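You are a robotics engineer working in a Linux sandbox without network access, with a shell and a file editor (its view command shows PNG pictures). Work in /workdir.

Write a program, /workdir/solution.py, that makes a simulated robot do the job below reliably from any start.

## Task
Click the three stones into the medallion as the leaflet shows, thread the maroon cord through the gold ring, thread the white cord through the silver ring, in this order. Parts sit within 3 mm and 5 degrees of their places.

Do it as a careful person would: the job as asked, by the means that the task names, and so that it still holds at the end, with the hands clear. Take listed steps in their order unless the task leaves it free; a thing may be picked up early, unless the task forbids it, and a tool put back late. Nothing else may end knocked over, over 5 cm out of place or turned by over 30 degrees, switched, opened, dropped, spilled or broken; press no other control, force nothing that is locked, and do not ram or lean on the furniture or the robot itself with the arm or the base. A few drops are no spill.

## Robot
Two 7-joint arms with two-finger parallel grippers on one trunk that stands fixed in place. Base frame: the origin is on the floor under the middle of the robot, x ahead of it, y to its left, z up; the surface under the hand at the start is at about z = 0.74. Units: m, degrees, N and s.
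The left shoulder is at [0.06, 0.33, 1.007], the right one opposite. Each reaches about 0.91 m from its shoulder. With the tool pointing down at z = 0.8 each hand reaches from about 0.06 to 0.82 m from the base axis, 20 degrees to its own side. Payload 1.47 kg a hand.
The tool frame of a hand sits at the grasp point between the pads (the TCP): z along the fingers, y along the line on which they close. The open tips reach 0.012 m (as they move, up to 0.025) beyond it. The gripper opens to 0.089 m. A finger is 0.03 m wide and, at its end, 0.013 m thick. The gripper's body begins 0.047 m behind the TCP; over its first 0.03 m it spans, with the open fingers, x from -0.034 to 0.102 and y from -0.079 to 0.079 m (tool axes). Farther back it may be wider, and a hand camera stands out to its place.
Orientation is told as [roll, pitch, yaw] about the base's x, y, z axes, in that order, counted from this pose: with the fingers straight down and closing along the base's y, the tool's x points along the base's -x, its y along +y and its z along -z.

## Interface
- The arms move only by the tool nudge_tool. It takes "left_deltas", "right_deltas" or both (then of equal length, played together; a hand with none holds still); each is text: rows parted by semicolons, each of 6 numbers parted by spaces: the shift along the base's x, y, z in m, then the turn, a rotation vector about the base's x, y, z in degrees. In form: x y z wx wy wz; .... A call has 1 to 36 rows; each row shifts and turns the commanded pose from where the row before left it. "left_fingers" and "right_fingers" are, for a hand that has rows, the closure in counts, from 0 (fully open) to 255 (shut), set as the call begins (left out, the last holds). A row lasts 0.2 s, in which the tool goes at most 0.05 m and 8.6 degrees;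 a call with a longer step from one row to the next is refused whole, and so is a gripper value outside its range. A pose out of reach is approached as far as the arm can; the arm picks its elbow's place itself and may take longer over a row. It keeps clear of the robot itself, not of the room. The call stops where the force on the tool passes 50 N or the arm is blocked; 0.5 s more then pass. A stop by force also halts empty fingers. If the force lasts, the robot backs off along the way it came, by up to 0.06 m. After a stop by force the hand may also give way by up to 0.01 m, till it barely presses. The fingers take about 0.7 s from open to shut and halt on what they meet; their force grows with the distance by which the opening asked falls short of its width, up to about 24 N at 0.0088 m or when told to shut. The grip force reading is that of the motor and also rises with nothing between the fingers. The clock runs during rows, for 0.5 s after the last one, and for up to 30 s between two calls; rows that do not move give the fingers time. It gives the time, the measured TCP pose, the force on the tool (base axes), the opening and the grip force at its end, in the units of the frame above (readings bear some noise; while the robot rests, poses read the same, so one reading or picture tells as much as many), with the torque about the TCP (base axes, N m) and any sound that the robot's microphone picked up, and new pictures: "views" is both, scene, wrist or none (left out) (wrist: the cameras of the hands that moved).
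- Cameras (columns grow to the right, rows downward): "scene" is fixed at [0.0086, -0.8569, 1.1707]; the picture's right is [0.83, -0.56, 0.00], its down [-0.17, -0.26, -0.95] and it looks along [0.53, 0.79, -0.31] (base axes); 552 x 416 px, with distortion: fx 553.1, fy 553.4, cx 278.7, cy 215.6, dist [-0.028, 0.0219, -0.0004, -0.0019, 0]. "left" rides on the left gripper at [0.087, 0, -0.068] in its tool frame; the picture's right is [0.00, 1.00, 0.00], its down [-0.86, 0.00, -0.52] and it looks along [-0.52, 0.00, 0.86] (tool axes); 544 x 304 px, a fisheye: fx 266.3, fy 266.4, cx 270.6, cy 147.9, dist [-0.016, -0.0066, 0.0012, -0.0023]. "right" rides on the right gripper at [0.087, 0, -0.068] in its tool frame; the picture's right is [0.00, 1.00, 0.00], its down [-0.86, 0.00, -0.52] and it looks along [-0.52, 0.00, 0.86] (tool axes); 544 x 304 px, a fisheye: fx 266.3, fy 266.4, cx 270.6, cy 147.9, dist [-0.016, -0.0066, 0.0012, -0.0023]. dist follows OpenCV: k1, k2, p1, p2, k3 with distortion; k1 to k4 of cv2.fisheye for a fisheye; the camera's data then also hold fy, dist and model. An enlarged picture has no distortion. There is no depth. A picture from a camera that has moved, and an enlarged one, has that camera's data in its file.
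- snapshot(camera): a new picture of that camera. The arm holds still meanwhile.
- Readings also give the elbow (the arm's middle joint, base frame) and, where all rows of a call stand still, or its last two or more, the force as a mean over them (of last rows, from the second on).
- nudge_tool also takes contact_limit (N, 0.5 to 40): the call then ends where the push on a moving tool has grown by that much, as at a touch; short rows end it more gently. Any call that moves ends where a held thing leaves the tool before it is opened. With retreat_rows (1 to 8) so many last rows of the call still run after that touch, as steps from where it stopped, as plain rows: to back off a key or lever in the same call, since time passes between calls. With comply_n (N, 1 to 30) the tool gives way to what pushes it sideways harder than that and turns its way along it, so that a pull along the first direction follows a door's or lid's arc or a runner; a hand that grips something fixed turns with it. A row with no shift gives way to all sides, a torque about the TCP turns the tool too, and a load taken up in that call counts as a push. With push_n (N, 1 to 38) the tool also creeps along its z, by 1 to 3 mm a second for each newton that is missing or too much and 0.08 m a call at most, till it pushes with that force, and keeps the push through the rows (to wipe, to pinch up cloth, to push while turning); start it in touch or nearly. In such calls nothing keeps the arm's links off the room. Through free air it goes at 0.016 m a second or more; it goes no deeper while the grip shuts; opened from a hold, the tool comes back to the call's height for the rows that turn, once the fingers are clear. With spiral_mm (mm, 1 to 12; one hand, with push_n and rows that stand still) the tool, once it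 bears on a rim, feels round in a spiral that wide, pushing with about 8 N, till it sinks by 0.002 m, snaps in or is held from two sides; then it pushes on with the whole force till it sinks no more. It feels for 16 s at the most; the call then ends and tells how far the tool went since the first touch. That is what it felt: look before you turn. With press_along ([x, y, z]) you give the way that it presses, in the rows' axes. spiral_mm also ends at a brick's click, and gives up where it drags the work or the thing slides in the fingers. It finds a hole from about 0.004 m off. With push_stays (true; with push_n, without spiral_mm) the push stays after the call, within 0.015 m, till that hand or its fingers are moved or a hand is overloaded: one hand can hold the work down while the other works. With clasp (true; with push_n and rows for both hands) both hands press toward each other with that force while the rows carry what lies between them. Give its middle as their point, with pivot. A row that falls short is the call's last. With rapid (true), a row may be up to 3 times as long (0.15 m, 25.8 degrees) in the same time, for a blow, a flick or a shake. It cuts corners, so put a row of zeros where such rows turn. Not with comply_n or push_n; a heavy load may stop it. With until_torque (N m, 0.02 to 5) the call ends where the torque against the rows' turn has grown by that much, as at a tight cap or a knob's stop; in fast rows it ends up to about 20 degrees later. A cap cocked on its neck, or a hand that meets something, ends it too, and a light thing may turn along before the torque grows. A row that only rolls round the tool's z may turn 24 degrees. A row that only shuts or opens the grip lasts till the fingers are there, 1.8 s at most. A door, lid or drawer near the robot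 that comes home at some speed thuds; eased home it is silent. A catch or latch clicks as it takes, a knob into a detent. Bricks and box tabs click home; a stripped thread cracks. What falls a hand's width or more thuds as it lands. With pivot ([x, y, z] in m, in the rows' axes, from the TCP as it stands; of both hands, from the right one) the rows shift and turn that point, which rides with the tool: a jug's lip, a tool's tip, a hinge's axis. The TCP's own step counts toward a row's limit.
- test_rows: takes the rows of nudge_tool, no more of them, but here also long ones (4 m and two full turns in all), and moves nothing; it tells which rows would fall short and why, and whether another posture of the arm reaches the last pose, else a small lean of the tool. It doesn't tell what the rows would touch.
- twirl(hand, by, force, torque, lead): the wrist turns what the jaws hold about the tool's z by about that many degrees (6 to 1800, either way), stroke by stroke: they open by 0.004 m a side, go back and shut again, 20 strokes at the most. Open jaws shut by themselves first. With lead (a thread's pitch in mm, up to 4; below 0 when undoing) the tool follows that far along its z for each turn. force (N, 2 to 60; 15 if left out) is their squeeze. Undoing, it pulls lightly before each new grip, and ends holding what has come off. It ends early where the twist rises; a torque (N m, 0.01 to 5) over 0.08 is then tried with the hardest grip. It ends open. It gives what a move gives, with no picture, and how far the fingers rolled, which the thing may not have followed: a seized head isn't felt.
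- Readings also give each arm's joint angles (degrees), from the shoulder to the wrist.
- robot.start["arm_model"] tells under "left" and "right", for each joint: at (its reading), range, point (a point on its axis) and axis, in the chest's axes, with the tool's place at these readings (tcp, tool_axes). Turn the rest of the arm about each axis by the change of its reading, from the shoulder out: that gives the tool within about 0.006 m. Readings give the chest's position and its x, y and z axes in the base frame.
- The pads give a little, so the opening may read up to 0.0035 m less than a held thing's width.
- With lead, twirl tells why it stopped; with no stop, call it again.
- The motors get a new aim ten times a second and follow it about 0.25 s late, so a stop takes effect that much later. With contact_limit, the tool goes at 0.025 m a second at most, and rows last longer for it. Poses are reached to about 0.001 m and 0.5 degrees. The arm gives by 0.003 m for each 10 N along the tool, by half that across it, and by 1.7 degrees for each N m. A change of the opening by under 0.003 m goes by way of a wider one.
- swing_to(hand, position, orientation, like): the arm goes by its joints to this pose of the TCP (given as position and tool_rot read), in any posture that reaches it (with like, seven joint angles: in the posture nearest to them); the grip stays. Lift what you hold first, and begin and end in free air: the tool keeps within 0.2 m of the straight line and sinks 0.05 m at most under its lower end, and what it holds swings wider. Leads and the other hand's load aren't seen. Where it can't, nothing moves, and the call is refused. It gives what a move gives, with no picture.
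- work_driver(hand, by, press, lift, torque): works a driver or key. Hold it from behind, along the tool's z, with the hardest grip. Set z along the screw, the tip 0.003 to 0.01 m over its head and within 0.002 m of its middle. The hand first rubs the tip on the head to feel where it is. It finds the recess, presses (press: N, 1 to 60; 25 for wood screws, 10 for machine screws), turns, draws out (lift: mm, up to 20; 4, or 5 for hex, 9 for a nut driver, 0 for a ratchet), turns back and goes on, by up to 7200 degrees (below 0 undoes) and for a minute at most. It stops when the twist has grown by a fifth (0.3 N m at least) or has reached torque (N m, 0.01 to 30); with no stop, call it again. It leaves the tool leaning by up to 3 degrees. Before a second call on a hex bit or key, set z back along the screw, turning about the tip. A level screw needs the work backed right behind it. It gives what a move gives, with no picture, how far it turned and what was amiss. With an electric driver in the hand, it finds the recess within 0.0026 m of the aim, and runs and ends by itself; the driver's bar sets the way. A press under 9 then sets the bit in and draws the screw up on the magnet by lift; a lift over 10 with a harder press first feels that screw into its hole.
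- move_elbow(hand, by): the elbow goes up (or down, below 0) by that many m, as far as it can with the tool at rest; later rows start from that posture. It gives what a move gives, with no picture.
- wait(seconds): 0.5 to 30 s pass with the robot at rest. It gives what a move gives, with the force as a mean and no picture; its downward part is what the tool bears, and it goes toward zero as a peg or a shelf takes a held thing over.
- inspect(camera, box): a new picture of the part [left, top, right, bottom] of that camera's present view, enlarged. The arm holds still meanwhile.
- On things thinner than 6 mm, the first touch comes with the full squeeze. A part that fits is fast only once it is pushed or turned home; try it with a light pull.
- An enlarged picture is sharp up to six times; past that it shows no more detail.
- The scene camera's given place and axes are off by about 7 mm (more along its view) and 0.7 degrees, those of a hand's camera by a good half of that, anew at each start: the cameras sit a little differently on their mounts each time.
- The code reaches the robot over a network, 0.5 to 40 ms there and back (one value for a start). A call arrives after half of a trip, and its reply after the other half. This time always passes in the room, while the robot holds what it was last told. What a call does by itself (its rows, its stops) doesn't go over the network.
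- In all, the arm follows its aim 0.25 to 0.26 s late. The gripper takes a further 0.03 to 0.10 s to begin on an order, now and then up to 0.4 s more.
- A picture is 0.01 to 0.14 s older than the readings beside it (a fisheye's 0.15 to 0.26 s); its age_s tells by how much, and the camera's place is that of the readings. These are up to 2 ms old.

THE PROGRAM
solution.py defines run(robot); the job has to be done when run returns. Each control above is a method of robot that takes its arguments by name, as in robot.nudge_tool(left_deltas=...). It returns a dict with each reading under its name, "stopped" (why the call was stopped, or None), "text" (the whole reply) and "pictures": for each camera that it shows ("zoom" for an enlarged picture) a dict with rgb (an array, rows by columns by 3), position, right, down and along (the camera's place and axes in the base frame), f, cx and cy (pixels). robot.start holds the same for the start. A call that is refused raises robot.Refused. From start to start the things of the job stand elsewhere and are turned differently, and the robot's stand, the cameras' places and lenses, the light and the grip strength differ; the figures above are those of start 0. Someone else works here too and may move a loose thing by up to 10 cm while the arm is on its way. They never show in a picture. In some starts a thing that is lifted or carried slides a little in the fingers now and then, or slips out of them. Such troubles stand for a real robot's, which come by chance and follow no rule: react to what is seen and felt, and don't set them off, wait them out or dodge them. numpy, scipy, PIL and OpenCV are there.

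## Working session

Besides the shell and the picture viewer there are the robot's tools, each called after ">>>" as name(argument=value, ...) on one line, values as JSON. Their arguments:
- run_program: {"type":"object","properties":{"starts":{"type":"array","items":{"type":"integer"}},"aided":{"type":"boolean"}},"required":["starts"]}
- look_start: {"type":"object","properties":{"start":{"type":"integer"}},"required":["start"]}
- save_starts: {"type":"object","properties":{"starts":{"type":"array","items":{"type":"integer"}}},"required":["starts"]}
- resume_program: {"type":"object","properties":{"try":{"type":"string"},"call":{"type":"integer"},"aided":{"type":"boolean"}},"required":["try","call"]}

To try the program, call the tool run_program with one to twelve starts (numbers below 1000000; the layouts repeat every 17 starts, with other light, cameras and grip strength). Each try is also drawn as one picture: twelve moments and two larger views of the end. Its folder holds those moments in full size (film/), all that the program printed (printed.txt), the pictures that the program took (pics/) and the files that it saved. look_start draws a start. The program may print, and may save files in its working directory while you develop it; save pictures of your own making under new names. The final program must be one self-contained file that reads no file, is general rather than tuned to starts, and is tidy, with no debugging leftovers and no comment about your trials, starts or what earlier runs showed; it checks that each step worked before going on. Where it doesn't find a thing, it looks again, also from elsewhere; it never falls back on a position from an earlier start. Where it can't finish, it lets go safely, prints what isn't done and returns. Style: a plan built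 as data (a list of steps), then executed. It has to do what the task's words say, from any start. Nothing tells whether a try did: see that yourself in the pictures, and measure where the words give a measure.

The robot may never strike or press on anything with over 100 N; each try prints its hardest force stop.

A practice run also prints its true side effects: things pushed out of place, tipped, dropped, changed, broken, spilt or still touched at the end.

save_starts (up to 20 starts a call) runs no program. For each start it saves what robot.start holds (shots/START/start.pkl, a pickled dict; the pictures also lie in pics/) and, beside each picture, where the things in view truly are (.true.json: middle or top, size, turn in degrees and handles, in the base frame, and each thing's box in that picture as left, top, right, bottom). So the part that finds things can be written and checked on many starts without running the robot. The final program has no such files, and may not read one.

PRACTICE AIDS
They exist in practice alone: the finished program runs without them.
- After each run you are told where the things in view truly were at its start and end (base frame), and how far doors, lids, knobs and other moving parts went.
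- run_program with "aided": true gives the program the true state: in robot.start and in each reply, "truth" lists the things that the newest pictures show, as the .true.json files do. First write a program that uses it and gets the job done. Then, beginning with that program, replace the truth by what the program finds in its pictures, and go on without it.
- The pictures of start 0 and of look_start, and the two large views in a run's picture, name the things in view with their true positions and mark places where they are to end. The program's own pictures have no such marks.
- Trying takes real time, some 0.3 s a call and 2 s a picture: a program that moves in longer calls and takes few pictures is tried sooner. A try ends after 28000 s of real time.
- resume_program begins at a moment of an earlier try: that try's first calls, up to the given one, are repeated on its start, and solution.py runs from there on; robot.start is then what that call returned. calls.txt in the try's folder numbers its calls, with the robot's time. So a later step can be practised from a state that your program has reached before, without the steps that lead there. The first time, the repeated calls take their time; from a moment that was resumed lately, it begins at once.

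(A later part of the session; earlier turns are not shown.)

```bash
cd /workdir && ls && wc -l src/*.py && cat src/00_base.py
```

```text
__pycache__
dev
mk.sh
mont.py
pics
runs
shots
solution.py
src
start0
  277 src/00_base.py
  139 src/10_medallion.py
   86 src/20_bench.py
  238 src/30_stones.py
   28 src/90_plan.py
  768 total
"""Click three stones into a medallion and thread a cord through each of its two rings.

Lengths are in metres, angles in degrees. A hand's pose is told by its TCP, its yaw (the
heading in which its camera looks) and its tilt (above zero the camera's side is raised).
"""
from dataclasses import dataclass, field

import cv2
import numpy as np
from scipy.ndimage import binary_fill_holes, map_coordinates
from scipy.optimize import least_squares
from scipy.spatial.transform import Rotation

UP = np.array([0.0, 0.0, 1.0])

# The robot.
TIP = 0.0247                    # reach of the nearly shut fingertips beyond the TCP
FINGER_HALF = 0.015             # half of a finger's width
FINGER_THICK = 0.013
CAMERA_AT = np.array([0.087, 0.0, -0.068])
CLEAR_SIGHT = 18.0              # angle from the tool's axis to the middle of the camera's free field
OUTWARD = {"left": 1, "right": -1}
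YAW_RANGE = {"left": (10.0, 300.0), "right": (-280.0, 10.0)}
TABLE_Z = 0.74


class Failed(Exception):
    """A step could not be done."""


def unit(vector):
    return vector / np.linalg.norm(vector)


def heading(yaw):
    return np.array([np.cos(np.radians(yaw)), np.sin(np.radians(yaw)), 0.0])


def bearing(vector):
    return float(np.degrees(np.arctan2(vector[1], vector[0])))


def flat_distance(a, b):
    return np.linalg.norm((np.asarray(a) - np.asarray(b))[..., :2], axis=-1)


def tool_axes(yaw, tilt=0.0, roll=0.0):
    """The tool's x, y and z axes as columns."""
    return Rotation.from_euler("xyz", [roll, tilt, yaw], degrees=True).as_matrix() @ np.diag([-1.0, 1.0, -1.0])


def disc(radius):
    size = 2 * int(round(radius)) + 1
    return cv2.getStructuringElement(cv2.MORPH_ELLIPSE, (size, size))


# ---------------------------------------------------------------------------------------------
# Pictures


class View:
    """A hand camera's picture, with its colours told relative to the yellow board.

    The three channels are logarithms of ratios, so shade and colour cast drop out of the first
    two: `green` is green against red, `blue` is blue against both, `light` is the brightness.
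    """

    def __init__(self, picture, hand):
        self.picture, self.hand = picture, hand
        self.rgb = np.asarray(picture["rgb"])
        red, green, blue = np.log(cv2.GaussianBlur(self.rgb.astype(np.float32) + 4, (0, 0), 0.8)).transpose(2, 0, 1)
        channels = np.stack([green - red, blue - (red + green) / 2, (red + green) / 2])
        yellow = (channels[0] > -0.35) & (channels[0] < 0.15) & (channels[2] > np.percentile(channels[2], 30))
        if yellow.sum() < 500:
            yellow[:] = True
        yellow &= channels[1] <= np.percentile(channels[1][yellow], 10) + 0.15
        self.green, self.blue, self.light = channels - np.median(channels[:, yellow], axis=1)[:, None, None]

    def camera(self, mount=None):
        """The camera's true place, and its axes (right, down, along) as rows."""
        mount = self.hand.mount if mount is None else mount
        axes = np.array([self.picture[name] for name in ("right", "down", "along")])
        return self.picture["position"] + mount[:3] @ axes, Rotation.from_rotvec(mount[3:]).as_matrix().T @ axes

    def project(self, points, mount=None):
        origin, axes = self.camera(mount)
        return to_pixels(self.picture, (points - origin) @ axes.T)

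    def ray(self, pixel):
        """Origin and direction of the line of sight through a pixel of an enlarged picture."""
        origin, axes = self.camera()
        picture = self.picture
        return origin, unit(np.array([pixel[0] - picture["cx"], pixel[1] - picture["cy"], picture["f"]]) @ axes)

    def scale(self, point):
        """Pixels for each metre at this point."""
        origin, axes = self.camera()
        return self.picture["f"] / ((point - origin) @ axes[2])

    @staticmethod
    def sample(channel, pixels, outside=0.0):
        return map_coordinates(channel, np.moveaxis(pixels, -1, 0)[::-1], order=1, cval=outside)


def to_pixels(lens, points):
    """Pixels of points that are given in the camera's axes."""
    across, depth = points[..., :2], points[..., 2:]
    if lens.get("model") == "fisheye":
        radius = np.linalg.norm(across, axis=-1, keepdims=True) + 1e-9
        angle = np.arctan2(radius, depth)
        bent = angle * (1 + sum(k * angle ** (2 * i + 2) for i, k in enumerate(lens["dist"])))
        across = across * bent / radius
    else:
        across = across / np.maximum(depth, 1e-3)
    return across * [lens["f"], lens.get("fy", lens["f"])] + [lens["cx"], lens["cy"]]


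class Plan:
    """A view redrawn as seen from straight above, true to scale at one height."""

    def __init__(self, view, centre, half_size, pitch=0.001):
        self.pitch = pitch
        self.corner = np.array(centre, float) - [half_size[0], half_size[1], 0.0]
        cells = np.mgrid[:int(2 * half_size[0] / pitch), :int(2 * half_size[1] / pitch)]
        pixels = view.project(self.point(np.stack([cells[1], cells[0]], -1)))
        self.green, self.blue = view.sample(view.green, pixels), view.sample(view.blue, pixels, 1.0)
        self.light = view.sample(view.light, pixels, -3.0)
        self.bare = (self.blue < 0.2) & (abs(self.green) < 0.12)
        self.board = self._outline(self.bare)

    def _outline(self, bare):
        solid = cv2.morphologyEx(bare.astype(np.uint8), cv2.MORPH_OPEN, disc(0.012 / self.pitch))
        board = np.zeros_like(solid)
        if solid.any():
            cv2.fillConvexPoly(board, cv2.convexHull(cv2.findNonZero(solid)), 1)
        return board > 0

    def point(self, cell):
        """The place of a cell that is given as (column, row)."""
        cell = np.asarray(cell, float)
        return self.corner + np.stack([cell[..., 1], cell[..., 0], 0 * cell[..., 0]], -1) * self.pitch

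    def at(self, channel, points):
        """A channel's values at these places."""
        return View.sample(np.asarray(channel, np.float32), (points - self.corner)[..., 1::-1] / self.pitch)

    def blobs(self, mask, thickness):
        """Middle and area of the patches in a mask that are at least so thick, largest first."""
        mask = cv2.morphologyEx(mask.astype(np.uint8), cv2.MORPH_OPEN, disc(thickness / 2 / self.pitch))
        _, _, stats, middles = cv2.connectedComponentsWithStats(mask)
        found = [(self.point(middle), stat[4] * self.pitch ** 2) for stat, middle in zip(stats[1:], middles[1:])]
        return sorted(found, key=lambda blob: -blob[1])


# ---------------------------------------------------------------------------------------------
# The arms


class Hand:
    """One arm with its gripper and camera."""

    def __init__(self, robot, side, sounds):
        self.robot, self.side, self.sounds = robot, side, sounds
        self.outward = OUTWARD[side]
        self.lens = robot.start["pictures"][side]
        self.mount = np.zeros(6)        # the camera's shift and turn on its mount, in its own axes
        self.read(robot.start)
        _, self.tilt, self.yaw = robot.start[side + "_tool_rot"]
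        self.aim, self.aim_axes = self.position, self.axes

    def read(self, reply):
        roll, pitch, yaw = reply[self.side + "_tool_rot"]
        self.position, self.axes = np.array(reply[self.side + "_position"]), tool_axes(yaw, pitch, roll)
        self.width = reply[self.side + "_width"]
        self.stopped = reply["stopped"]

    def call(self, control, **arguments):
        reply = getattr(self.robot, control)(**arguments)
        self.sounds += [line for line in reply["text"].splitlines() if line.startswith("heard")]
        return reply

    def rows(self, poses):
        """The rows that lead from the commanded pose through poses given as (position, yaw, tilt)."""
        rows, position, axes = [], self.aim, self.aim_axes
        for next_position, yaw, tilt in poses:
            next_axes = tool_axes(yaw, tilt)
            turn = Rotation.from_matrix(next_axes @ axes.T).as_rotvec(degrees=True)
            rows.append(" ".join(f"{value:.6f}" for value in (*(next_position - position), *turn)))
            position, axes = next_position, next_axes
        return {self.side + "_deltas": "; ".join(rows)}

    def line(self, start, goal, step=0.04, eased=False):
        """Poses along the straight line between two poses; an eased line starts and ends softly."""
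        turn = np.hypot(goal[1] - start[1], goal[2] - start[2])
        count = max(1, np.linalg.norm(goal[0] - start[0]) / step, turn / 6.5)
        count = int(np.ceil(max(8, 2 * count) if eased else count))
        shares = np.arange(1, count + 1) / count
        if eased:
            shares = shares - np.sin(2 * np.pi * shares) / (2 * np.pi)
        return [tuple(a + (b - a) * share for a, b in zip(start, goal)) for share in shares]

    @property
    def pose(self):
        return self.aim, self.yaw, self.tilt

    def follow(self, poses, opening=None, **options):
        """Play the poses as rows. Returns whether all of them ran."""
        if opening is not None:
            options[self.side + "_fingers"] = int(np.clip(255 - opening / 0.000349, 0, 255))
        for first in range(0, len(poses), 36):
            part = poses[first:first + 36]
            self.read(self.call("nudge_tool", **self.rows(part), **options))
            aim, self.yaw, self.tilt = part[-1]
            self.aim_axes = tool_axes(self.yaw, self.tilt)
            if self.stopped or "push_n" in options or np.linalg.norm(self.position - aim) > 0.005:
                self._adopt_reading()
                if self.stopped:
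                    return False
            else:
                self.aim = aim + 0.3 * (self.position - aim)
        return True

    def _adopt_reading(self):
        """Take the measured pose as the commanded one."""
        self.aim, self.aim_axes = self.position, self.axes
        self.yaw += (bearing(self.axes[:, 1]) - 90 - self.yaw + 180) % 360 - 180
        self.tilt = float(np.degrees(np.arcsin(self.axes[2, 0])))

    def goal(self, position=None, yaw=None, tilt=None):
        return (self.aim if position is None else np.asarray(position, float),
                self.yaw if yaw is None else yaw, self.tilt if tilt is None else tilt)

    def move(self, position=None, yaw=None, tilt=None, step=0.04, eased=False, rest=0, **options):
        """Go straight to a pose and stand there for `rest` rows."""
        goal = self.goal(position, yaw, tilt)
        return self.follow(self.line(self.pose, goal, step, eased) + [goal] * rest, **options)

    def route(self, goal, floor, step=0.04):
        """Poses that lead to the goal and go across at the height `floor` or above it."""
        above = [(np.array([*pose[0][:2], max(pose[0][2], floor)]), *pose[1:]) for pose in (self.pose, goal)]
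        corners = [self.pose, *above, goal]
        return [pose for start, end in zip(corners, corners[1:]) for pose in self.line(start, end, step)]

    def travel(self, position, yaw, tilt, floor, step=0.04, rest=0, **options):
        goal = self.goal(position, yaw, tilt)
        return self.follow(self.route(goal, floor, step) + [goal] * rest, **options)

    def fingers(self, opening):
        self.move(opening=opening, rest=3)

    def wait(self, seconds):
        self.read(self.call("wait", seconds=seconds))

    def yaws(self, yaw, period=360):
        """The yaws within the wrist's range that amount to this one, nearest first."""
        low, high = YAW_RANGE[self.side]
        options = np.arange(low + (yaw - low) % period, high + 1e-6, period)
        return sorted(options, key=lambda option: abs(option - self.yaw))

    def view_position(self, target, distance, yaw, tilt):
        """The TCP's place from which the camera has the target in the middle of its free field."""
        slant = np.radians(CLEAR_SIGHT - tilt)
        sight = np.sin(slant) * heading(yaw) - np.cos(slant) * UP
        return target - distance * sight - tool_axes(yaw, tilt) @ CAMERA_AT

    def snapshot(self):
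        return View(self.call("snapshot", camera=self.side)["pictures"][self.side], self)

    def look(self, target, radius):
        """An enlarged view of what lies within the radius of the target."""
        nominal = self.axes @ np.array([[0, -0.8558, -0.5173], [1, 0, 0], [0, -0.5173, 0.8558]])
        seen = (target - self.position - self.axes @ CAMERA_AT) @ nominal
        height, width = np.shape(self.lens["rgb"])[:2]
        half = int(np.clip(self.lens["f"] * radius / np.linalg.norm(seen), 46, height // 2))
        column, row = np.clip(to_pixels(self.lens, seen), half, [width - half, height - half]).astype(int).tolist()
        box = [column - half, row - half, column + half, row + half]
        return View(self.call("inspect", camera=self.side, box=box)["pictures"]["zoom"], self)
```

```bash
cd /workdir && cat src/10_medallion.py src/20_bench.py
```

```text
# ---------------------------------------------------------------------------------------------
# The medallion

RING_SIDE = {"gold": 1, "silver": -1}   # along the medallion's y; its x runs through the cups
RING_OUT = 0.0387                       # from the medallion's middle to a ring's
RING_RADIUS = 0.0129                    # to the middle of the wire
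RING_WIRE = 0.0035
RING_SLOPE = 30.0                       # a ring's outer side is raised by this much
RING_HEIGHT = 0.0685                    # above the board
CUP_FLOOR = -0.0055                     # relative to the rings' middles
WIRE_ANGLES = np.arange(-150, 151, 7.5)


@dataclass
class Medallion:
    """The medallion's pose: the point midway between the rings' middles, and its yaw."""

    centre: np.ndarray
    yaw: float

    def point(self, local):
        return self.centre + np.asarray(local) @ Rotation.from_euler("z", self.yaw, degrees=True).as_matrix().T

    def in_ring(self, ring, outward=0.0, across=0.0, above=0.0):
        """Points that are given in the axes of a ring."""
        side, slope = RING_SIDE[ring], np.radians(RING_SLOPE)
        y = side * (RING_OUT + outward * np.cos(slope) - above * np.sin(slope))
        z = outward * np.sin(slope) + above * np.cos(slope)
        return self.point(np.stack(np.broadcast_arrays(across, y, z), -1))

    def wire(self, ring, angles):
        angles = np.radians(angles)
        return self.in_ring(ring, RING_RADIUS * np.cos(angles), RING_RADIUS * np.sin(angles))

    @property
    def board_z(self):
        return self.centre[2] - RING_HEIGHT

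    def clearance(self, points):
        """How far, seen from above, points are from the medallion with its rings and its stand."""
        parts = [((0, 0), 0.030)] + [((0, side * RING_OUT), 0.015) for side in (1, -1)]
        parts += [((x, y), 0.006) for x in (0.023, -0.023) for y in (0.023, -0.023)]
        return np.min([flat_distance(points, self.point([*at, 0])) - radius for at, radius in parts], axis=0)


def ring_signal(picture, ring):
    """About one on the ring's metal and zero on the board."""
    return np.clip(-picture.green / 0.11 if ring == "gold" else picture.blue / 0.7, -0.3, 1.2)


def spot_medallion(view, around):
    """The rough place of the medallion in a wide view, or None: the largest brownish patch."""
    plan = Plan(view, around, (0.3, 0.5), 0.002)
    board = cv2.erode(plan.board.astype(np.uint8), disc(0.015 / plan.pitch))
    brown = cv2.blur(np.clip(-plan.green, 0, 0.15) * board, (21, 21))
    _, strength, _, cell = cv2.minMaxLoc(brown)
    return plan.point(cell) if strength > 0.04 else None


def spot_rings(view, around):
    """The medallion's rough pose from a view from above, or None."""
    plan = Plan(view, around, (0.1, 0.1), 0.0008)
    radius = np.hypot(*np.mgrid[-24:25, -24:25]) * plan.pitch
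    on, off = abs(radius - 0.012) < 0.0016, abs(abs(radius - 0.012) - 0.005) < 0.001
    kernel = on / on.sum() - off / off.sum()
    gold, silver = (cv2.filter2D(ring_signal(plan, ring), -1, kernel) for ring in ("gold", "silver"))
    _, silver_score, _, silver_cell = cv2.minMaxLoc(silver)
    rows, columns = np.indices(gold.shape)
    apart = np.hypot(columns - silver_cell[0], rows - silver_cell[1]) * plan.pitch
    _, gold_score, _, gold_cell = cv2.minMaxLoc(gold * (abs(apart - 2 * RING_OUT) < 0.012))
    if min(silver_score, gold_score) < 0.2:
        return None
    gold_at, silver_at = plan.point(gold_cell), plan.point(silver_cell)
    return Medallion((gold_at + silver_at) / 2, (bearing(gold_at - silver_at) + 90) % 360 - 180)


def ring_marks(view, medallion, ring, reach):
    """Where the ring's wire shows against the board, within `reach` of where it is expected.

    Each row holds the angle on the ring, the pixel of the wire's middle and the wire's normal there.
    """
    signal, scale = ring_signal(view, ring), view.scale(medallion.in_ring(ring))
    pixels = view.project(medallion.wire(ring, WIRE_ANGLES))
    normals = (view.project(medallion.wire(ring, WIRE_ANGLES + 1)) - pixels)[:, ::-1] * [-1, 1]
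    normals /= np.linalg.norm(normals, axis=1, keepdims=True)

    steps = np.arange(-reach, reach + 1e-6, 0.0005) * scale
    shifts = np.stack(np.meshgrid(steps, steps), -1).reshape(-1, 1, 2)
    inner, middle, outer = (view.sample(signal, pixels + shifts + side * RING_WIRE * scale * normals) for side in (-1, 0, 1))
    pixels = pixels + shifts[np.clip(middle - np.maximum(inner, outer), 0, 1).sum(axis=1).argmax()]

    offsets = np.linspace(-0.004, 0.004, 41) * scale
    profiles = view.sample(signal, pixels[:, None] + offsets[:, None] * normals[:, None], outside=1.0)
    marks = []
    for angle, pixel, normal, profile in zip(WIRE_ANGLES, pixels, normals, profiles):
        sides = np.array([profile[:3].mean(), profile[-3:].mean()])
        if abs(sides).max() > 0.28 or profile.max() - sides.max() < 0.45:
            continue
        cover = np.clip(4 * (profile - sides.mean()) / (profile.max() - sides.mean()) - 1.2, 0, 1)
        solid = np.flatnonzero(cover > 0.5)
        cover[solid[0]:solid[-1]] = 1
        if abs(cover.sum() * 0.0002 - RING_WIRE) < 0.001:
            marks.append([angle, *(pixel + normal * (cover @ offsets) / cover.sum()), *normal])
    return np.array(marks).reshape(-1, 5)


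def fit_medallion(medallion, views, reach, height_doubt, calibrate=False):
    """The medallion's pose that best explains its rings in these views, or None if they don't show.

    With `calibrate`, the place of the views' camera on its mount is fitted too, and kept.
    """
    hand = views[0].hand
    sightings = [(view, ring, ring_marks(view, medallion, ring, reach)) for view in views for ring in RING_SIDE]
    if any(sum(len(marks) for _, name, marks in sightings if name == ring) < 8 * len(views) for ring in RING_SIDE):
        return None

    def misses(state):
        trial, mount = Medallion(state[:3], state[3]), state[4:] if calibrate else None
        return np.concatenate([
            ((view.project(trial.wire(ring, marks[:, 0]), mount) - marks[:, 1:3]) * marks[:, 3:]).sum(axis=1)
            / view.scale(medallion.centre) for view, ring, marks in sightings if len(marks)])

    def residuals(state):
        priors = [(state[2] - medallion.centre[2]) / height_doubt]
        if calibrate:
            priors += [*state[4:7] / 0.005, *state[7:] / np.radians(0.5)]
        return np.r_[misses(state) / 0.001, priors]

    start = np.r_[medallion.centre, medallion.yaw, hand.mount if calibrate else []]
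    scales = np.r_[[0.001] * 3, 1.0, [0.001] * 3, [0.005] * 3][:len(start)]
    state = least_squares(residuals, start, x_scale=scales, loss="soft_l1", f_scale=0.5).x
    if np.median(abs(misses(state))) > 0.001:
        return None
    if calibrate:
        hand.mount = state[4:]
    fit_medallion.miss = misses(state); fit_medallion.sightings = sightings  # DEV
    return Medallion(state[:3], state[3])


# ---------------------------------------------------------------------------------------------
# The workplace

SEARCH_SPOTS = [(0.37, 0.0), (0.45, -0.2), (0.45, 0.2), (0.28, -0.2), (0.28, 0.2)]
CALIBRATION_VIEWS = [(0.19, 10, -15), (0.19, 90, 30), (0.3, 90, 0), (0.19, 180, -15), (0.19, 180, 30)]


class Bench:
    """The two hands, what they have heard, and what is known of the medallion."""

    def __init__(self, robot):
        self.sounds = []
        self.hands = {side: Hand(robot, side, self.sounds) for side in OUTWARD}
        self.active = list(self.hands.values())
        self.medallion = None

    @property
    def safe_z(self):
        """The TCP's height at which fingers and a held stone pass over everything."""
        return self.medallion.centre[2] + 0.055 if self.medallion else TABLE_Z + 0.2

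    def heard(self, sound, since):
        return any(sound in line for line in self.sounds[since:])

    def park(self, hand):
        hand.travel([0.33, 0.47 * hand.outward, TABLE_Z + 0.33], 90 * hand.outward, 0, self.safe_z + 0.08)

    def use(self, side):
        """This hand, with the other one out of its way."""
        for hand in self.active:
            if hand.side != side:
                self.park(hand)
        self.active = [self.hands[side]]
        return self.hands[side]

    def best_hand(self, point):
        """The hand that reaches this point neither folded up nor stretched."""
        return self.use(min(OUTWARD, key=lambda side: abs(flat_distance(point, [0.06, 0.33 * OUTWARD[side], 0]) - 0.41)))

    def face(self, hand, target, distance, yaw, tilt=CLEAR_SIGHT):
        """Bring the hand's camera to where it sees the target from this distance."""
        return hand.travel(hand.view_position(target, distance, yaw, tilt), yaw, tilt, self.safe_z, rest=1)

    def track_medallion(self, view):
        """Correct the medallion's pose from a view. Returns whether both rings showed."""
        found = fit_medallion(self.medallion, [view], 0.005, 0.0001)
        self.medallion = found or self.medallion
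        return found is not None


def find_medallion(bench):
    """Find the medallion and both of its rings."""
    for x, y in SEARCH_SPOTS:
        hand = bench.use("left" if y > 0 else "right")
        spot = np.array([x, y, TABLE_Z + 0.06])
        bench.face(hand, spot, 0.38, 10 * hand.outward)
        rough = spot_medallion(hand.snapshot(), spot)
        if rough is None:
            continue
        rough = rough + 0.02 * UP
        bench.face(hand, rough, 0.24, 10 * hand.outward)
        view = hand.look(rough, 0.09)
        guess = spot_rings(view, rough)
        bench.medallion = guess and fit_medallion(guess, [view], 0.004, 0.02)
        if bench.medallion:
            return
    raise Failed("the medallion was not found")


def calibrate(bench, side):
    """Look at the rings from all round, to learn their place and how the hand's camera sits."""
    hand = bench.use(side)
    for turn in (0, 35):
        views = []
        for distance, yaw, tilt in CALIBRATION_VIEWS:
            bench.face(hand, bench.medallion.centre, distance, (yaw + turn) * hand.outward, tilt)
            views.append(hand.look(bench.medallion.centre, 0.066))
        rough = fit_medallion(bench.medallion, views, 0.016, 0.02, calibrate=True)
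        fine = rough and fit_medallion(rough, views, 0.002, 0.02, calibrate=True)
        if fine:
            bench.medallion = fine
            note("calibrated", side, fine.centre, fine.yaw, hand.mount * 1e3)  # DEV
            return
    raise Failed(f"the {side} camera does not see the rings")
```

```bash
cd /workdir && cat src/30_stones.py src/90_plan.py mk.sh dev/tail.py dev/sum.sh dev/off.py
```

```text
# ---------------------------------------------------------------------------------------------
# The stones

STONE_WALL, STONE_HEIGHT = 0.0077, 0.011    # a stone is a cylinder with a shallow dome
GRIP_HEIGHT = 0.0033                        # from a held stone's foot up to the fingertips
OUTLINE_ANGLES = np.arange(0, 360, 10)      # directions in a picture; 270 is up


@dataclass(frozen=True)
class Stone:
    name: str
    radius: float
    cup_x: float    # its cup's place along the medallion

    def signal(self, picture):
        """About one on this stone and zero on the board."""
        if self.name == "red":
            value = -picture.green / 0.8
        elif self.name == "green":
            value = picture.green / 0.8 - np.maximum(picture.blue - picture.green - 0.5, 0)
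        else:
            value = (picture.blue - 1.5 * np.maximum(picture.green - 0.3 * picture.blue, 0)) / 1.5
        return np.clip(value, 0, 1.5)

    def body(self, foot, axis=UP):
        """Points that span the stone, whose axis rises from the middle of its foot."""
        across = unit(np.cross(axis, [0.36, 0.48, 0.8] if abs(axis[2]) > 0.99 or abs(axis[2]) < 0.5 else UP))
        angles = np.radians(np.arange(0, 360, 7.5))[:, None]
        rim = self.radius * (np.cos(angles) * across + np.sin(angles) * np.cross(axis, across))
        dome = [(share, STONE_HEIGHT - (STONE_HEIGHT - STONE_WALL) * share ** 3) for share in (1, 0.85, 0.65, 0.35)]
        return np.concatenate([foot + share * rim + height * axis for share, height in [(1, 0), *dome]])


# As on the leaflet: seen from above with the gold ring to the left, red is nearest and blue farthest.
GREEN, RED, BLUE = Stone("green", 0.010, 0.0), Stone("red", 0.0065, -0.0197), Stone("blue", 0.0065, 0.0197)
STONES = (GREEN, RED, BLUE)


def extents(pixels, angles=OUTLINE_ANGLES):
    """How far a set of pixels reaches in each direction."""
    angles = np.radians(angles)
    return (pixels @ np.array([np.cos(angles), np.sin(angles)])).max(axis=0)


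def stone_outline(view, stone, near, level=0.22):
    """The pixels of the stone's outline in a close view, or None if it is not about there."""
    scale, expected = view.scale(near), view.project(near)
    mask = cv2.morphologyEx((stone.signal(view) > level).astype(np.uint8), cv2.MORPH_CLOSE, disc(0.0008 * scale))
    mask = cv2.morphologyEx(binary_fill_holes(mask).astype(np.uint8), cv2.MORPH_OPEN, disc(0.0028 * scale))
    full = np.pi * (stone.radius * scale) ** 2
    outlines = [contour[:, 0] for contour in cv2.findContours(mask, cv2.RETR_EXTERNAL, cv2.CHAIN_APPROX_NONE)[0]
                if 0.45 * full < cv2.contourArea(contour) < 1.9 * full
                and np.linalg.norm(contour[:, 0].mean(axis=0) - expected) < 0.02 * scale]
    return min(outlines, key=lambda outline: np.linalg.norm(outline.mean(axis=0) - expected), default=None)


def fit_upright(view, stone, foot):
    """The middle of an upright stone's foot, at the height of the guess, and the fit's miss."""
    outline = stone_outline(view, stone, foot + 0.005 * UP)
    if outline is None:
        return None, np.inf
    seen, scale = extents(outline), view.scale(foot)

    def misses(state):
        return (extents(view.project(stone.body(foot + [*state[:2], 0]))) - seen) / scale + state[2]

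    fit = least_squares(misses, np.zeros(3), x_scale=0.001, diff_step=None, loss="soft_l1", f_scale=0.0003)
    note("upright", stone.name, foot + [*fit.x[:2], 0], "grow %.2f miss %.2f" % (fit.x[2] * 1e3, np.sqrt(np.mean(fit.fun ** 2)) * 1e3))  # DEV
    return foot + [*fit.x[:2], 0], np.sqrt(np.mean(fit.fun ** 2))


def spot_stones(view, bench):
    """The rough foot of each stone that a wide view shows on the board."""
    medallion = bench.medallion
    plan = Plan(view, medallion.centre - (RING_HEIGHT - 0.006) * UP, (0.25, 0.45), 0.0015)
    on_medallion = np.zeros(plan.board.shape, np.uint8)
    origin, _ = view.camera()
    top = medallion.centre - origin
    shadow = origin + top * (plan.corner[2] - origin[2]) / top[2]
    cv2.circle(on_medallion, np.int32((shadow - plan.corner)[1::-1] / plan.pitch).tolist(), int(0.036 / plan.pitch), 1, -1)
    found = {}
    for stone in STONES:
        radius = np.hypot(*np.mgrid[-14:15, -14:15]) * plan.pitch - stone.radius
        on, off = radius < -0.002, abs(radius - 0.007) < 0.002
        signal = stone.signal(plan)
        score = cv2.filter2D(signal, -1, on / on.sum() - 2 * off / off.sum()) * plan.board * (1 - on_medallion)
        _, best, _, cell = cv2.minMaxLoc(score)
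        note("spot", stone.name, round(best, 2), plan.point(cell))  # DEV
        if best > 0.4:
            found[stone] = plan.point(cell) - 0.006 * UP
    return found


def find_stone(bench, stone):
    """Look over the board, from several places if need be. Returns the places of all loose stones seen."""
    for x, y in [(-0.08, 0), (-0.06, -0.18), (-0.06, 0.18), (0.08, -0.12), (0.08, 0.12)]:
        spot = bench.medallion.centre + [x, y, -RING_HEIGHT]
        hand = bench.active[0] if y == 0 else bench.best_hand(spot)
        bench.face(hand, spot, 0.36, 180 * hand.outward)
        found = spot_stones(hand.snapshot(), bench)
        if stone in found:
            return found
    raise Failed(f"the {stone.name} stone was not found")


def gripper_clearance(medallion, tcp, yaw):
    """The room between the medallion and a gripper that reaches down to the board."""
    along = np.linspace(-1, 1, 13)
    outline = [(x * half_x, y * half_y, 0) for half_x, half_y in ((0.017, 0.047), (0.010, 0.087)) for x in (-1, 1) for y in along]
    return medallion.clearance(tcp + np.array(outline) @ tool_axes(yaw).T).min()


def finger_footprint(tcp, yaw, opening):
    """Points that cover the two fingertips, seen from above."""
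    grid = [(x, side * (opening / 2 + y), 0) for x in np.linspace(-FINGER_HALF, FINGER_HALF, 7)
            for y in np.linspace(0, FINGER_THICK, 4) for side in (1, -1)]
    return tcp + np.array(grid) @ tool_axes(yaw).T


def stone_opening(stone):
    return 2 * stone.radius + 0.014


def stone_lead(stone):
    """How far ahead of the TCP a stone is held, so that the fingers keep off its neighbour."""
    return 0.007 if stone.cup_x else 0.0


def choose_stone_yaw(bench, hand, stone, places):
    """The yaw at which the hand has most room for this stone and its camera sees it."""
    foot = places[stone]

    def merit(yaw):
        tcp = foot - stone_lead(stone) * heading(yaw)
        sight = foot - np.linspace(0.02, 0.075, 8)[:, None] * heading(yaw)
        fingers = finger_footprint(tcp, yaw, stone_opening(stone))
        rooms = [gripper_clearance(bench.medallion, tcp, yaw), bench.medallion.clearance(sight).min()]
        rooms += [flat_distance(fingers, place).min() - other.radius for other, place in places.items() if other != stone]
        return min(*rooms, 0.015) - 0.00002 * abs(yaw - 130 * hand.outward)

    return max(np.arange(30, 271, 10) * hand.outward, key=merit)


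def pick_stone(bench, stone):
    """Take the stone up. Returns the hand and the foot's place in its tool frame, or None."""
    places = find_stone(bench, stone)
    hand, foot = bench.best_hand(places[stone]), places[stone]
    yaw = choose_stone_yaw(bench, hand, stone, places)

    def grasp():
        return foot - stone_lead(stone) * heading(yaw) + (GRIP_HEIGHT + TIP) * UP

    hand.travel([*grasp()[:2], bench.safe_z], yaw, 0, bench.safe_z, opening=stone_opening(stone), rest=1)
    for height in (0.018, 0.0):
        seen, miss = fit_upright(hand.look(foot + 0.005 * UP, 0.025), stone, foot)
        if seen is None or miss > 0.0006 or gripper_clearance(bench.medallion, grasp() + seen - foot, yaw) < 0.002:
            return None
        foot = seen
        hand.move(np.array([*grasp()[:2], hand.aim[2]]))
        if not hand.move(grasp() + height * UP, step=0.004 if height == 0 else 0.02, rest=1, **({} if height else {"contact_limit": 3})):
            return None
    for _ in range(3):
        if abs(hand.position[2] - grasp()[2]) < 0.0006:
            break
        hand.move(hand.aim + 0.7 * (grasp()[2] - hand.position[2]) * UP, rest=1)
    hand.fingers(0)
    held = (foot - hand.position) @ hand.axes * [1, 0, 1]
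    note("grasp", hand.side, yaw, held * 1e3, hand.width)  # DEV
    hand.move([*hand.aim[:2], bench.safe_z], step=0.02)
    return (hand, held) if holds(hand, stone) else None


def holds(hand, stone):
    return abs(hand.width - 2 * stone.radius) < 0.0022


def measure_held(view, hand, stone, held):
    """The held stone's foot in the tool frame, from the near edge of that foot in a view, or None."""
    low, high = (0.35, 0.6) if stone is RED else (0.15, 0.45)
    covered = np.clip((stone.signal(view) - low) / (high - low), 0, 1)
    shifts = np.mgrid[-0.007:0.007:0.00015, -0.0024:0.0025:0.00015, 0:1].reshape(3, -1, 1).transpose(1, 2, 0)
    arc = np.array([heading(angle) for angle in np.linspace(-50, 50, 21)])
    score = sum(np.sign(-gap) * view.sample(covered, view.project(
        hand.position + (held + shifts + (stone.radius + gap) * arc) @ hand.axes.T)).mean(axis=1)
        for gap in (-0.0007, -0.0002, 0.0002, 0.0007))
    note("held", stone.name, shifts[score.argmax(), 0] * 1e3, "score %.2f" % score.max())  # DEV
    return held + shifts[score.argmax(), 0] if score.max() > 0.5 else None


def click_in(bench, hand, stone, held):
    """Lower the held stone into its cup. Returns whether it snapped in."""
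    turn = 180 if stone.cup_x >= 0 else 0
    yaw = bench.medallion.yaw + turn * hand.outward

    def seat():
        return bench.medallion.point([stone.cup_x, 0, CUP_FLOOR]) - tool_axes(yaw) @ held

    if not hand.travel(seat() + 0.015 * UP, yaw, 0, bench.safe_z, step=0.025, rest=2) or not holds(hand, stone):
        return False
    view = hand.look(bench.medallion.centre, 0.062)
    ok = bench.track_medallion(view)
    note("track", ok, bench.medallion.centre, bench.medallion.yaw)  # DEV
    seen = measure_held(hand.look(hand.position + hand.axes @ held, 0.02), hand, stone, held)
    held = held if seen is None else seen
    since = len(bench.sounds)
    heights = [0.015, 0.012, 0.009, 0.007, *np.arange(0.006, -0.003, -0.0007)]
    hand.follow([hand.goal(seat() + height * UP, yaw, 0) for height in heights], contact_limit=3)
    note("touch", (hand.position - seat()) * 1e3, bench.sounds[since:], hand.stopped)  # DEV
    if not bench.heard("snap", since) and holds(hand, stone):
        hand.move(rest=2, push_n=10, spiral_mm=4)
        note("spiral", (hand.position - seat()) * 1e3, bench.sounds[since:], hand.stopped)  # DEV
    return bench.heard("snap", since)


def set_stone(bench, stone):
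    """Click a stone into its cup."""
    for _ in range(5):
        grip = pick_stone(bench, stone)
        if grip is None:
            note("no grip")  # DEV
            continue
        hand, held = grip
        for _ in range(3):
            snapped = click_in(bench, hand, stone, held)
            if snapped or not holds(hand, stone):
                break
        if snapped:
            since = len(bench.sounds)
            hand.fingers(2 * stone.radius + 0.008)
            hand.move(hand.aim + 0.03 * UP, step=0.008)
            note("released", bench.sounds[since:])  # DEV
            return
        note("lost", hand.width, hand.stopped)  # DEV
        if holds(hand, stone):
            break
    raise Failed(f"the {stone.name} stone is not in its cup")


# ---------------------------------------------------------------------------------------------
# The job

PLAN = [
    ("find the medallion", find_medallion),
    ("calibrate the right camera", calibrate, "right"),
    ("calibrate the left camera", calibrate, "left"),
    ("click in the green stone", set_stone, GREEN),
    ("click in the red stone", set_stone, RED),
    ("click in the blue stone", set_stone, BLUE),
]


def run(robot):
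    bench = Bench(robot)
    for index, (label, step, *arguments) in enumerate(PLAN):
        try:
            step(bench, *arguments)
        except (Failed, robot.Refused) as reason:
            print(f"Stopped: {reason}. Not done: {'; '.join(entry[0] for entry in PLAN[index:])}.")
            break
        print(f"Done: {label}.")
    for hand in bench.active:
        bench.face(hand, bench.medallion.centre, 0.22, 180 * hand.outward)  # DEV
        hand.snapshot()  # DEV
        bench.park(hand)
#!/bin/bash
# mk.sh dev [extra]  -> solution.py with logging;  mk.sh final -> clean solution.py
cd /workdir
if [ "$1" = final ]; then cat src/*.py | grep -v '# DEV$' > solution.py; else cat src/*.py $2 dev/tail.py > solution.py; fi
python -m py_compile solution.py && wc -l solution.py


# ---- dev tail
import pickle as _pickle, traceback as _tb
np.set_printoptions(precision=4, suppress=True, linewidth=170)
_REC = None
def note(*a):
    with open('notes.txt', 'a') as f: print('[%d]' % (len(_REC.log) - 1), *a, file=f)
class _Rec:
    def __init__(s, robot):
        s._r = robot; s.start = robot.start; s.Refused = robot.Refused; s.log = [('start', {}, robot.start)]
    def __getattr__(s, name):
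        def f(**k):
            r = getattr(s._r, name)(**k); s.log.append((name, k, r))
            h = [l for l in r['text'].splitlines() if l.startswith('heard')]
            if h or (r['stopped'] and 'contact_limit' not in k and 'spiral_mm' not in k): note('  !!', name, h, r['stopped'])
            return r
        return f
_real_run = run
def run(robot):
    global _REC
    _REC = _Rec(robot)
    try: _real_run(_REC)
    finally: _pickle.dump(_REC.log, open('log.pkl', 'wb'))
#!/bin/bash
for d in "$@"; do echo "== $d"; grep -v "spot\|calibrated\|upright" $d/notes.txt | grep -v "!! nudge_tool \['heard: snap'\]" | sed 's/stopped in row \([0-9]*\) ([a-z]* hand): \(.\{0,40\}\).*/r\1 \2/; s/the force on the tool changed by as much/touch/; s/\(\.[0-9][0-9][0-9][0-9]\)[0-9]*/\1/g' | cut -c1-150; done
import sys,glob,pickle,os
sys.path.insert(0,'/workdir')
import numpy as np,cv2
np.set_printoptions(precision=3,suppress=True,linewidth=170)
SRC=''.join(open(f).read() for f in sorted(glob.glob('/workdir/src/*.py')))
exec(compile(SRC,'SRC','exec'),globals())
class FakeHand:
    def __init__(s,side): s.side=side; s.mount=np.zeros(6); s.outward=OUTWARD[side]
def load(d):
    log=pickle.load(open(d+'/log.pkl','rb'))
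    H={s:FakeHand(s) for s in('left','right')}
    out=[]
    for i,(n,k,r) in enumerate(log):
        if n in('inspect','snapshot') and k['camera']!='scene':
            p=r['pictures']['zoom' if n=='inspect' else k['camera']]
            out.append((i,n,k['camera'],p))
    T={t['name']:t for n,k,r in log for t in r.get('truth',[])}
    return log,H,out,T
def gray(c,lo,hi): return np.repeat(np.clip((c-lo)/(hi-lo)*255,0,255).astype(np.uint8)[...,None],3,2)
def grid(ims,cols,out='/tmp/a.png',w=None):
    if w: ims=[cv2.resize(i,(w,int(i.shape[0]*w/i.shape[1])),interpolation=cv2.INTER_AREA if w<i.shape[1] else cv2.INTER_NEAREST) for i in ims]
    h=max(i.shape[0] for i in ims); ww=max(i.shape[1] for i in ims)
    M=np.zeros((h*((len(ims)+cols-1)//cols),ww*cols,3),np.uint8)
    for k,i in enumerate(ims): M[k//cols*h:k//cols*h+i.shape[0],k%cols*ww:k%cols*ww+i.shape[1]]=i
    cv2.imwrite(out,M[...,::-1])
import json
def loadpic(f,hand=None):
    p={k:(np.array(v) if isinstance(v,list) else v) for k,v in json.load(open(f.replace('.png','.json'))).items()}
    p['rgb']=cv2.imread(f)[...,::-1].copy()
    return View(p,hand or FakeHand('right'))
def note(*a): print(*a)
import re
def mounts(d,H):
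    for l in open(d+'/notes.txt'):
        if 'calibrated' in l:
            side=l.split()[2]; H[side].mount=np.array([float(x) for x in re.findall(r'\[([^\]]*)\]',l)[-1].split()])/1e3
def notes(d,key): return [(int(l[1:l.index(']')]),l) for l in open(d+'/notes.txt') if key in l]
def pose_at(log,i,side):
    while side+'_position' not in log[i][2]: i-=1
    r=log[i][2]; a=r[side+'_tool_rot']; return np.array(r[side+'_position']),tool_axes(a[2],a[1],a[0]),r
```

```bash
cd /workdir && ls runs | tail -30 && dev/sum.sh runs/015_start36 runs/015_start39 runs/015_start41 | head -120
```

```text
012_start3
012_start4
013_start22
013_start23
013_start25
013_start26
013_start28
013_start30
013_start32
013_start33
014_start34
014_start35
014_start36
014_start37
014_start38
014_start39
014_start40
014_start41
015_start34
015_start35
015_start36
015_start37
015_start38
015_start39
015_start41
015_start42
015_start43
015_start44
015_start45
015_start46
== runs/015_start36
[36] grasp left 130 [ 1.3146  0.     27.9159] 0.0203
[39] track True [0.3957 0.0048 0.8204] -0.9902
[40] held green [-0.7   0.45  0.  ] score 1.65
[41] touch [-0.0588 -0.1993 -0.3108] [] r17 touch
[42] spiral [-3.3588  0.3007 -0.8108] [] r3 it sank and bears again, or is held from
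[44] track True [0.395  0.0056 0.8204] 0.0882
[45] held green [-0.85  0.    0.  ] score 1.78
[46] touch [ 0.0544 -0.3976 -0.5209] [] r17 touch
[47] spiral [-3.2456 -0.8976 -0.7209] [] r3 it sank and bears again, or is held from
[49] track True [0.3948 0.005  0.8204] 0.1072
[50] held green [-0.85 -0.3   0.  ] score 1.79
[51] touch [ 0.1059  0.4008 -0.7409] [] r17 touch
[52] spiral [-2.6941  0.1008 -0.8409] [] r3 it sank and bears again, or is held from
[52] lost 0.0196 r3 it sank and bears again, or is held from
== runs/015_start39
[36] grasp left 130 [-0.05    0.     27.8994] 0.0196
[39] track True [0.3944 0.0045 0.8206] -0.3415
[40] held green [-1.45  0.45  0.  ] score 1.99
[41] touch [-0.2858 -0.4529 -0.291 ] ['heard: snap'] r17 touch
[43] released []
[54] grasp left 130 [-6.5103 -0.     27.3971] 0.0126
[57] track True [0.395  0.0039 0.8206] 1.5502
[58] held red [-1.75  0.    0.  ] score 1.02
[59] touch [ 1.1263 -0.825  -0.2173] [] r17 touch
[60]   !! nudge_tool ['heard: pop'] None
[60] spiral [ 2.6263 -3.325  -0.3173] ['heard: pop'] None
[62] track True [0.3942 0.0047 0.8207] 13.5053
[63] held red [-0.7  -0.15  0.  ] score 1.16
[64] touch [-1.0958  0.9193  0.4345] [] r15 touch
[65] spiral [2.3042 0.1193 0.2345] [] None
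[67] track True [0.3947 0.004  0.8207] 19.6032
[68] held red [-1.3  0.   0. ] score 1.23
[69] touch [-0.5942  0.1466  0.4059] [] r15 touch
[70] spiral [-5.6942 -7.6534 -0.1941] [] None
[70] lost 0.0124 None
== runs/015_start41
[37] grasp right -130 [-0.4793 -0.     28.0308] 0.0195
[40] track True [0.4451 0.0066 0.8202] -1.3504
[41] held green [-0.7 -1.8  0. ] score 1.94
[42] touch [ 0.0686  0.4099 -0.0494] ['heard: snap'] r16 touch
[44] released []
[54] grasp right -130 [-6.783   0.     27.8691] 0.0124
[57] track True [0.4468 0.0048 0.8202] -0.2012
[58] held red [-2.95  0.15  0.  ] score 1.57
[59] touch [-0.2282  0.2874 -0.5025] [] r17 touch
[60] spiral [-0.2282 -5.7126 -0.3025] ['heard: snap'] r3 it sank and bears again, or is held from
[62] released []
[72] grasp right -130 [-6.5211 -0.     27.5672] 0.013
[75] track True [0.4449 0.0063 0.8202] 12.4519
[76] held blue [-2.2  -1.65  0.  ] score 1.34
[77] touch [0.5479 0.1175 0.9886] [] r16 touch
[78] spiral [-3.8521  3.8175 -0.4114] [] None
[80] track True [0.4441 0.0064 0.8203] 19.9703
[81] held blue [-2.5  -1.35  0.  ] score 1.04
[82] touch [0.6302 0.0249 1.0369] [] r17 touch
[83] spiral [-2.0698 -1.5751  0.2369] [] r3 it sank and bears again, or is held from
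[85] track True [0.445  0.0054 0.8203] 21.9432
[86] held blue [-1.75 -1.35  0.  ] score 1.23
[87] touch [-0.2114  0.4627 -0.0026] [] r17 touch
[88] spiral [-0.7114 -1.3373 -0.4026] [] None
[88] lost 0.013 None
```

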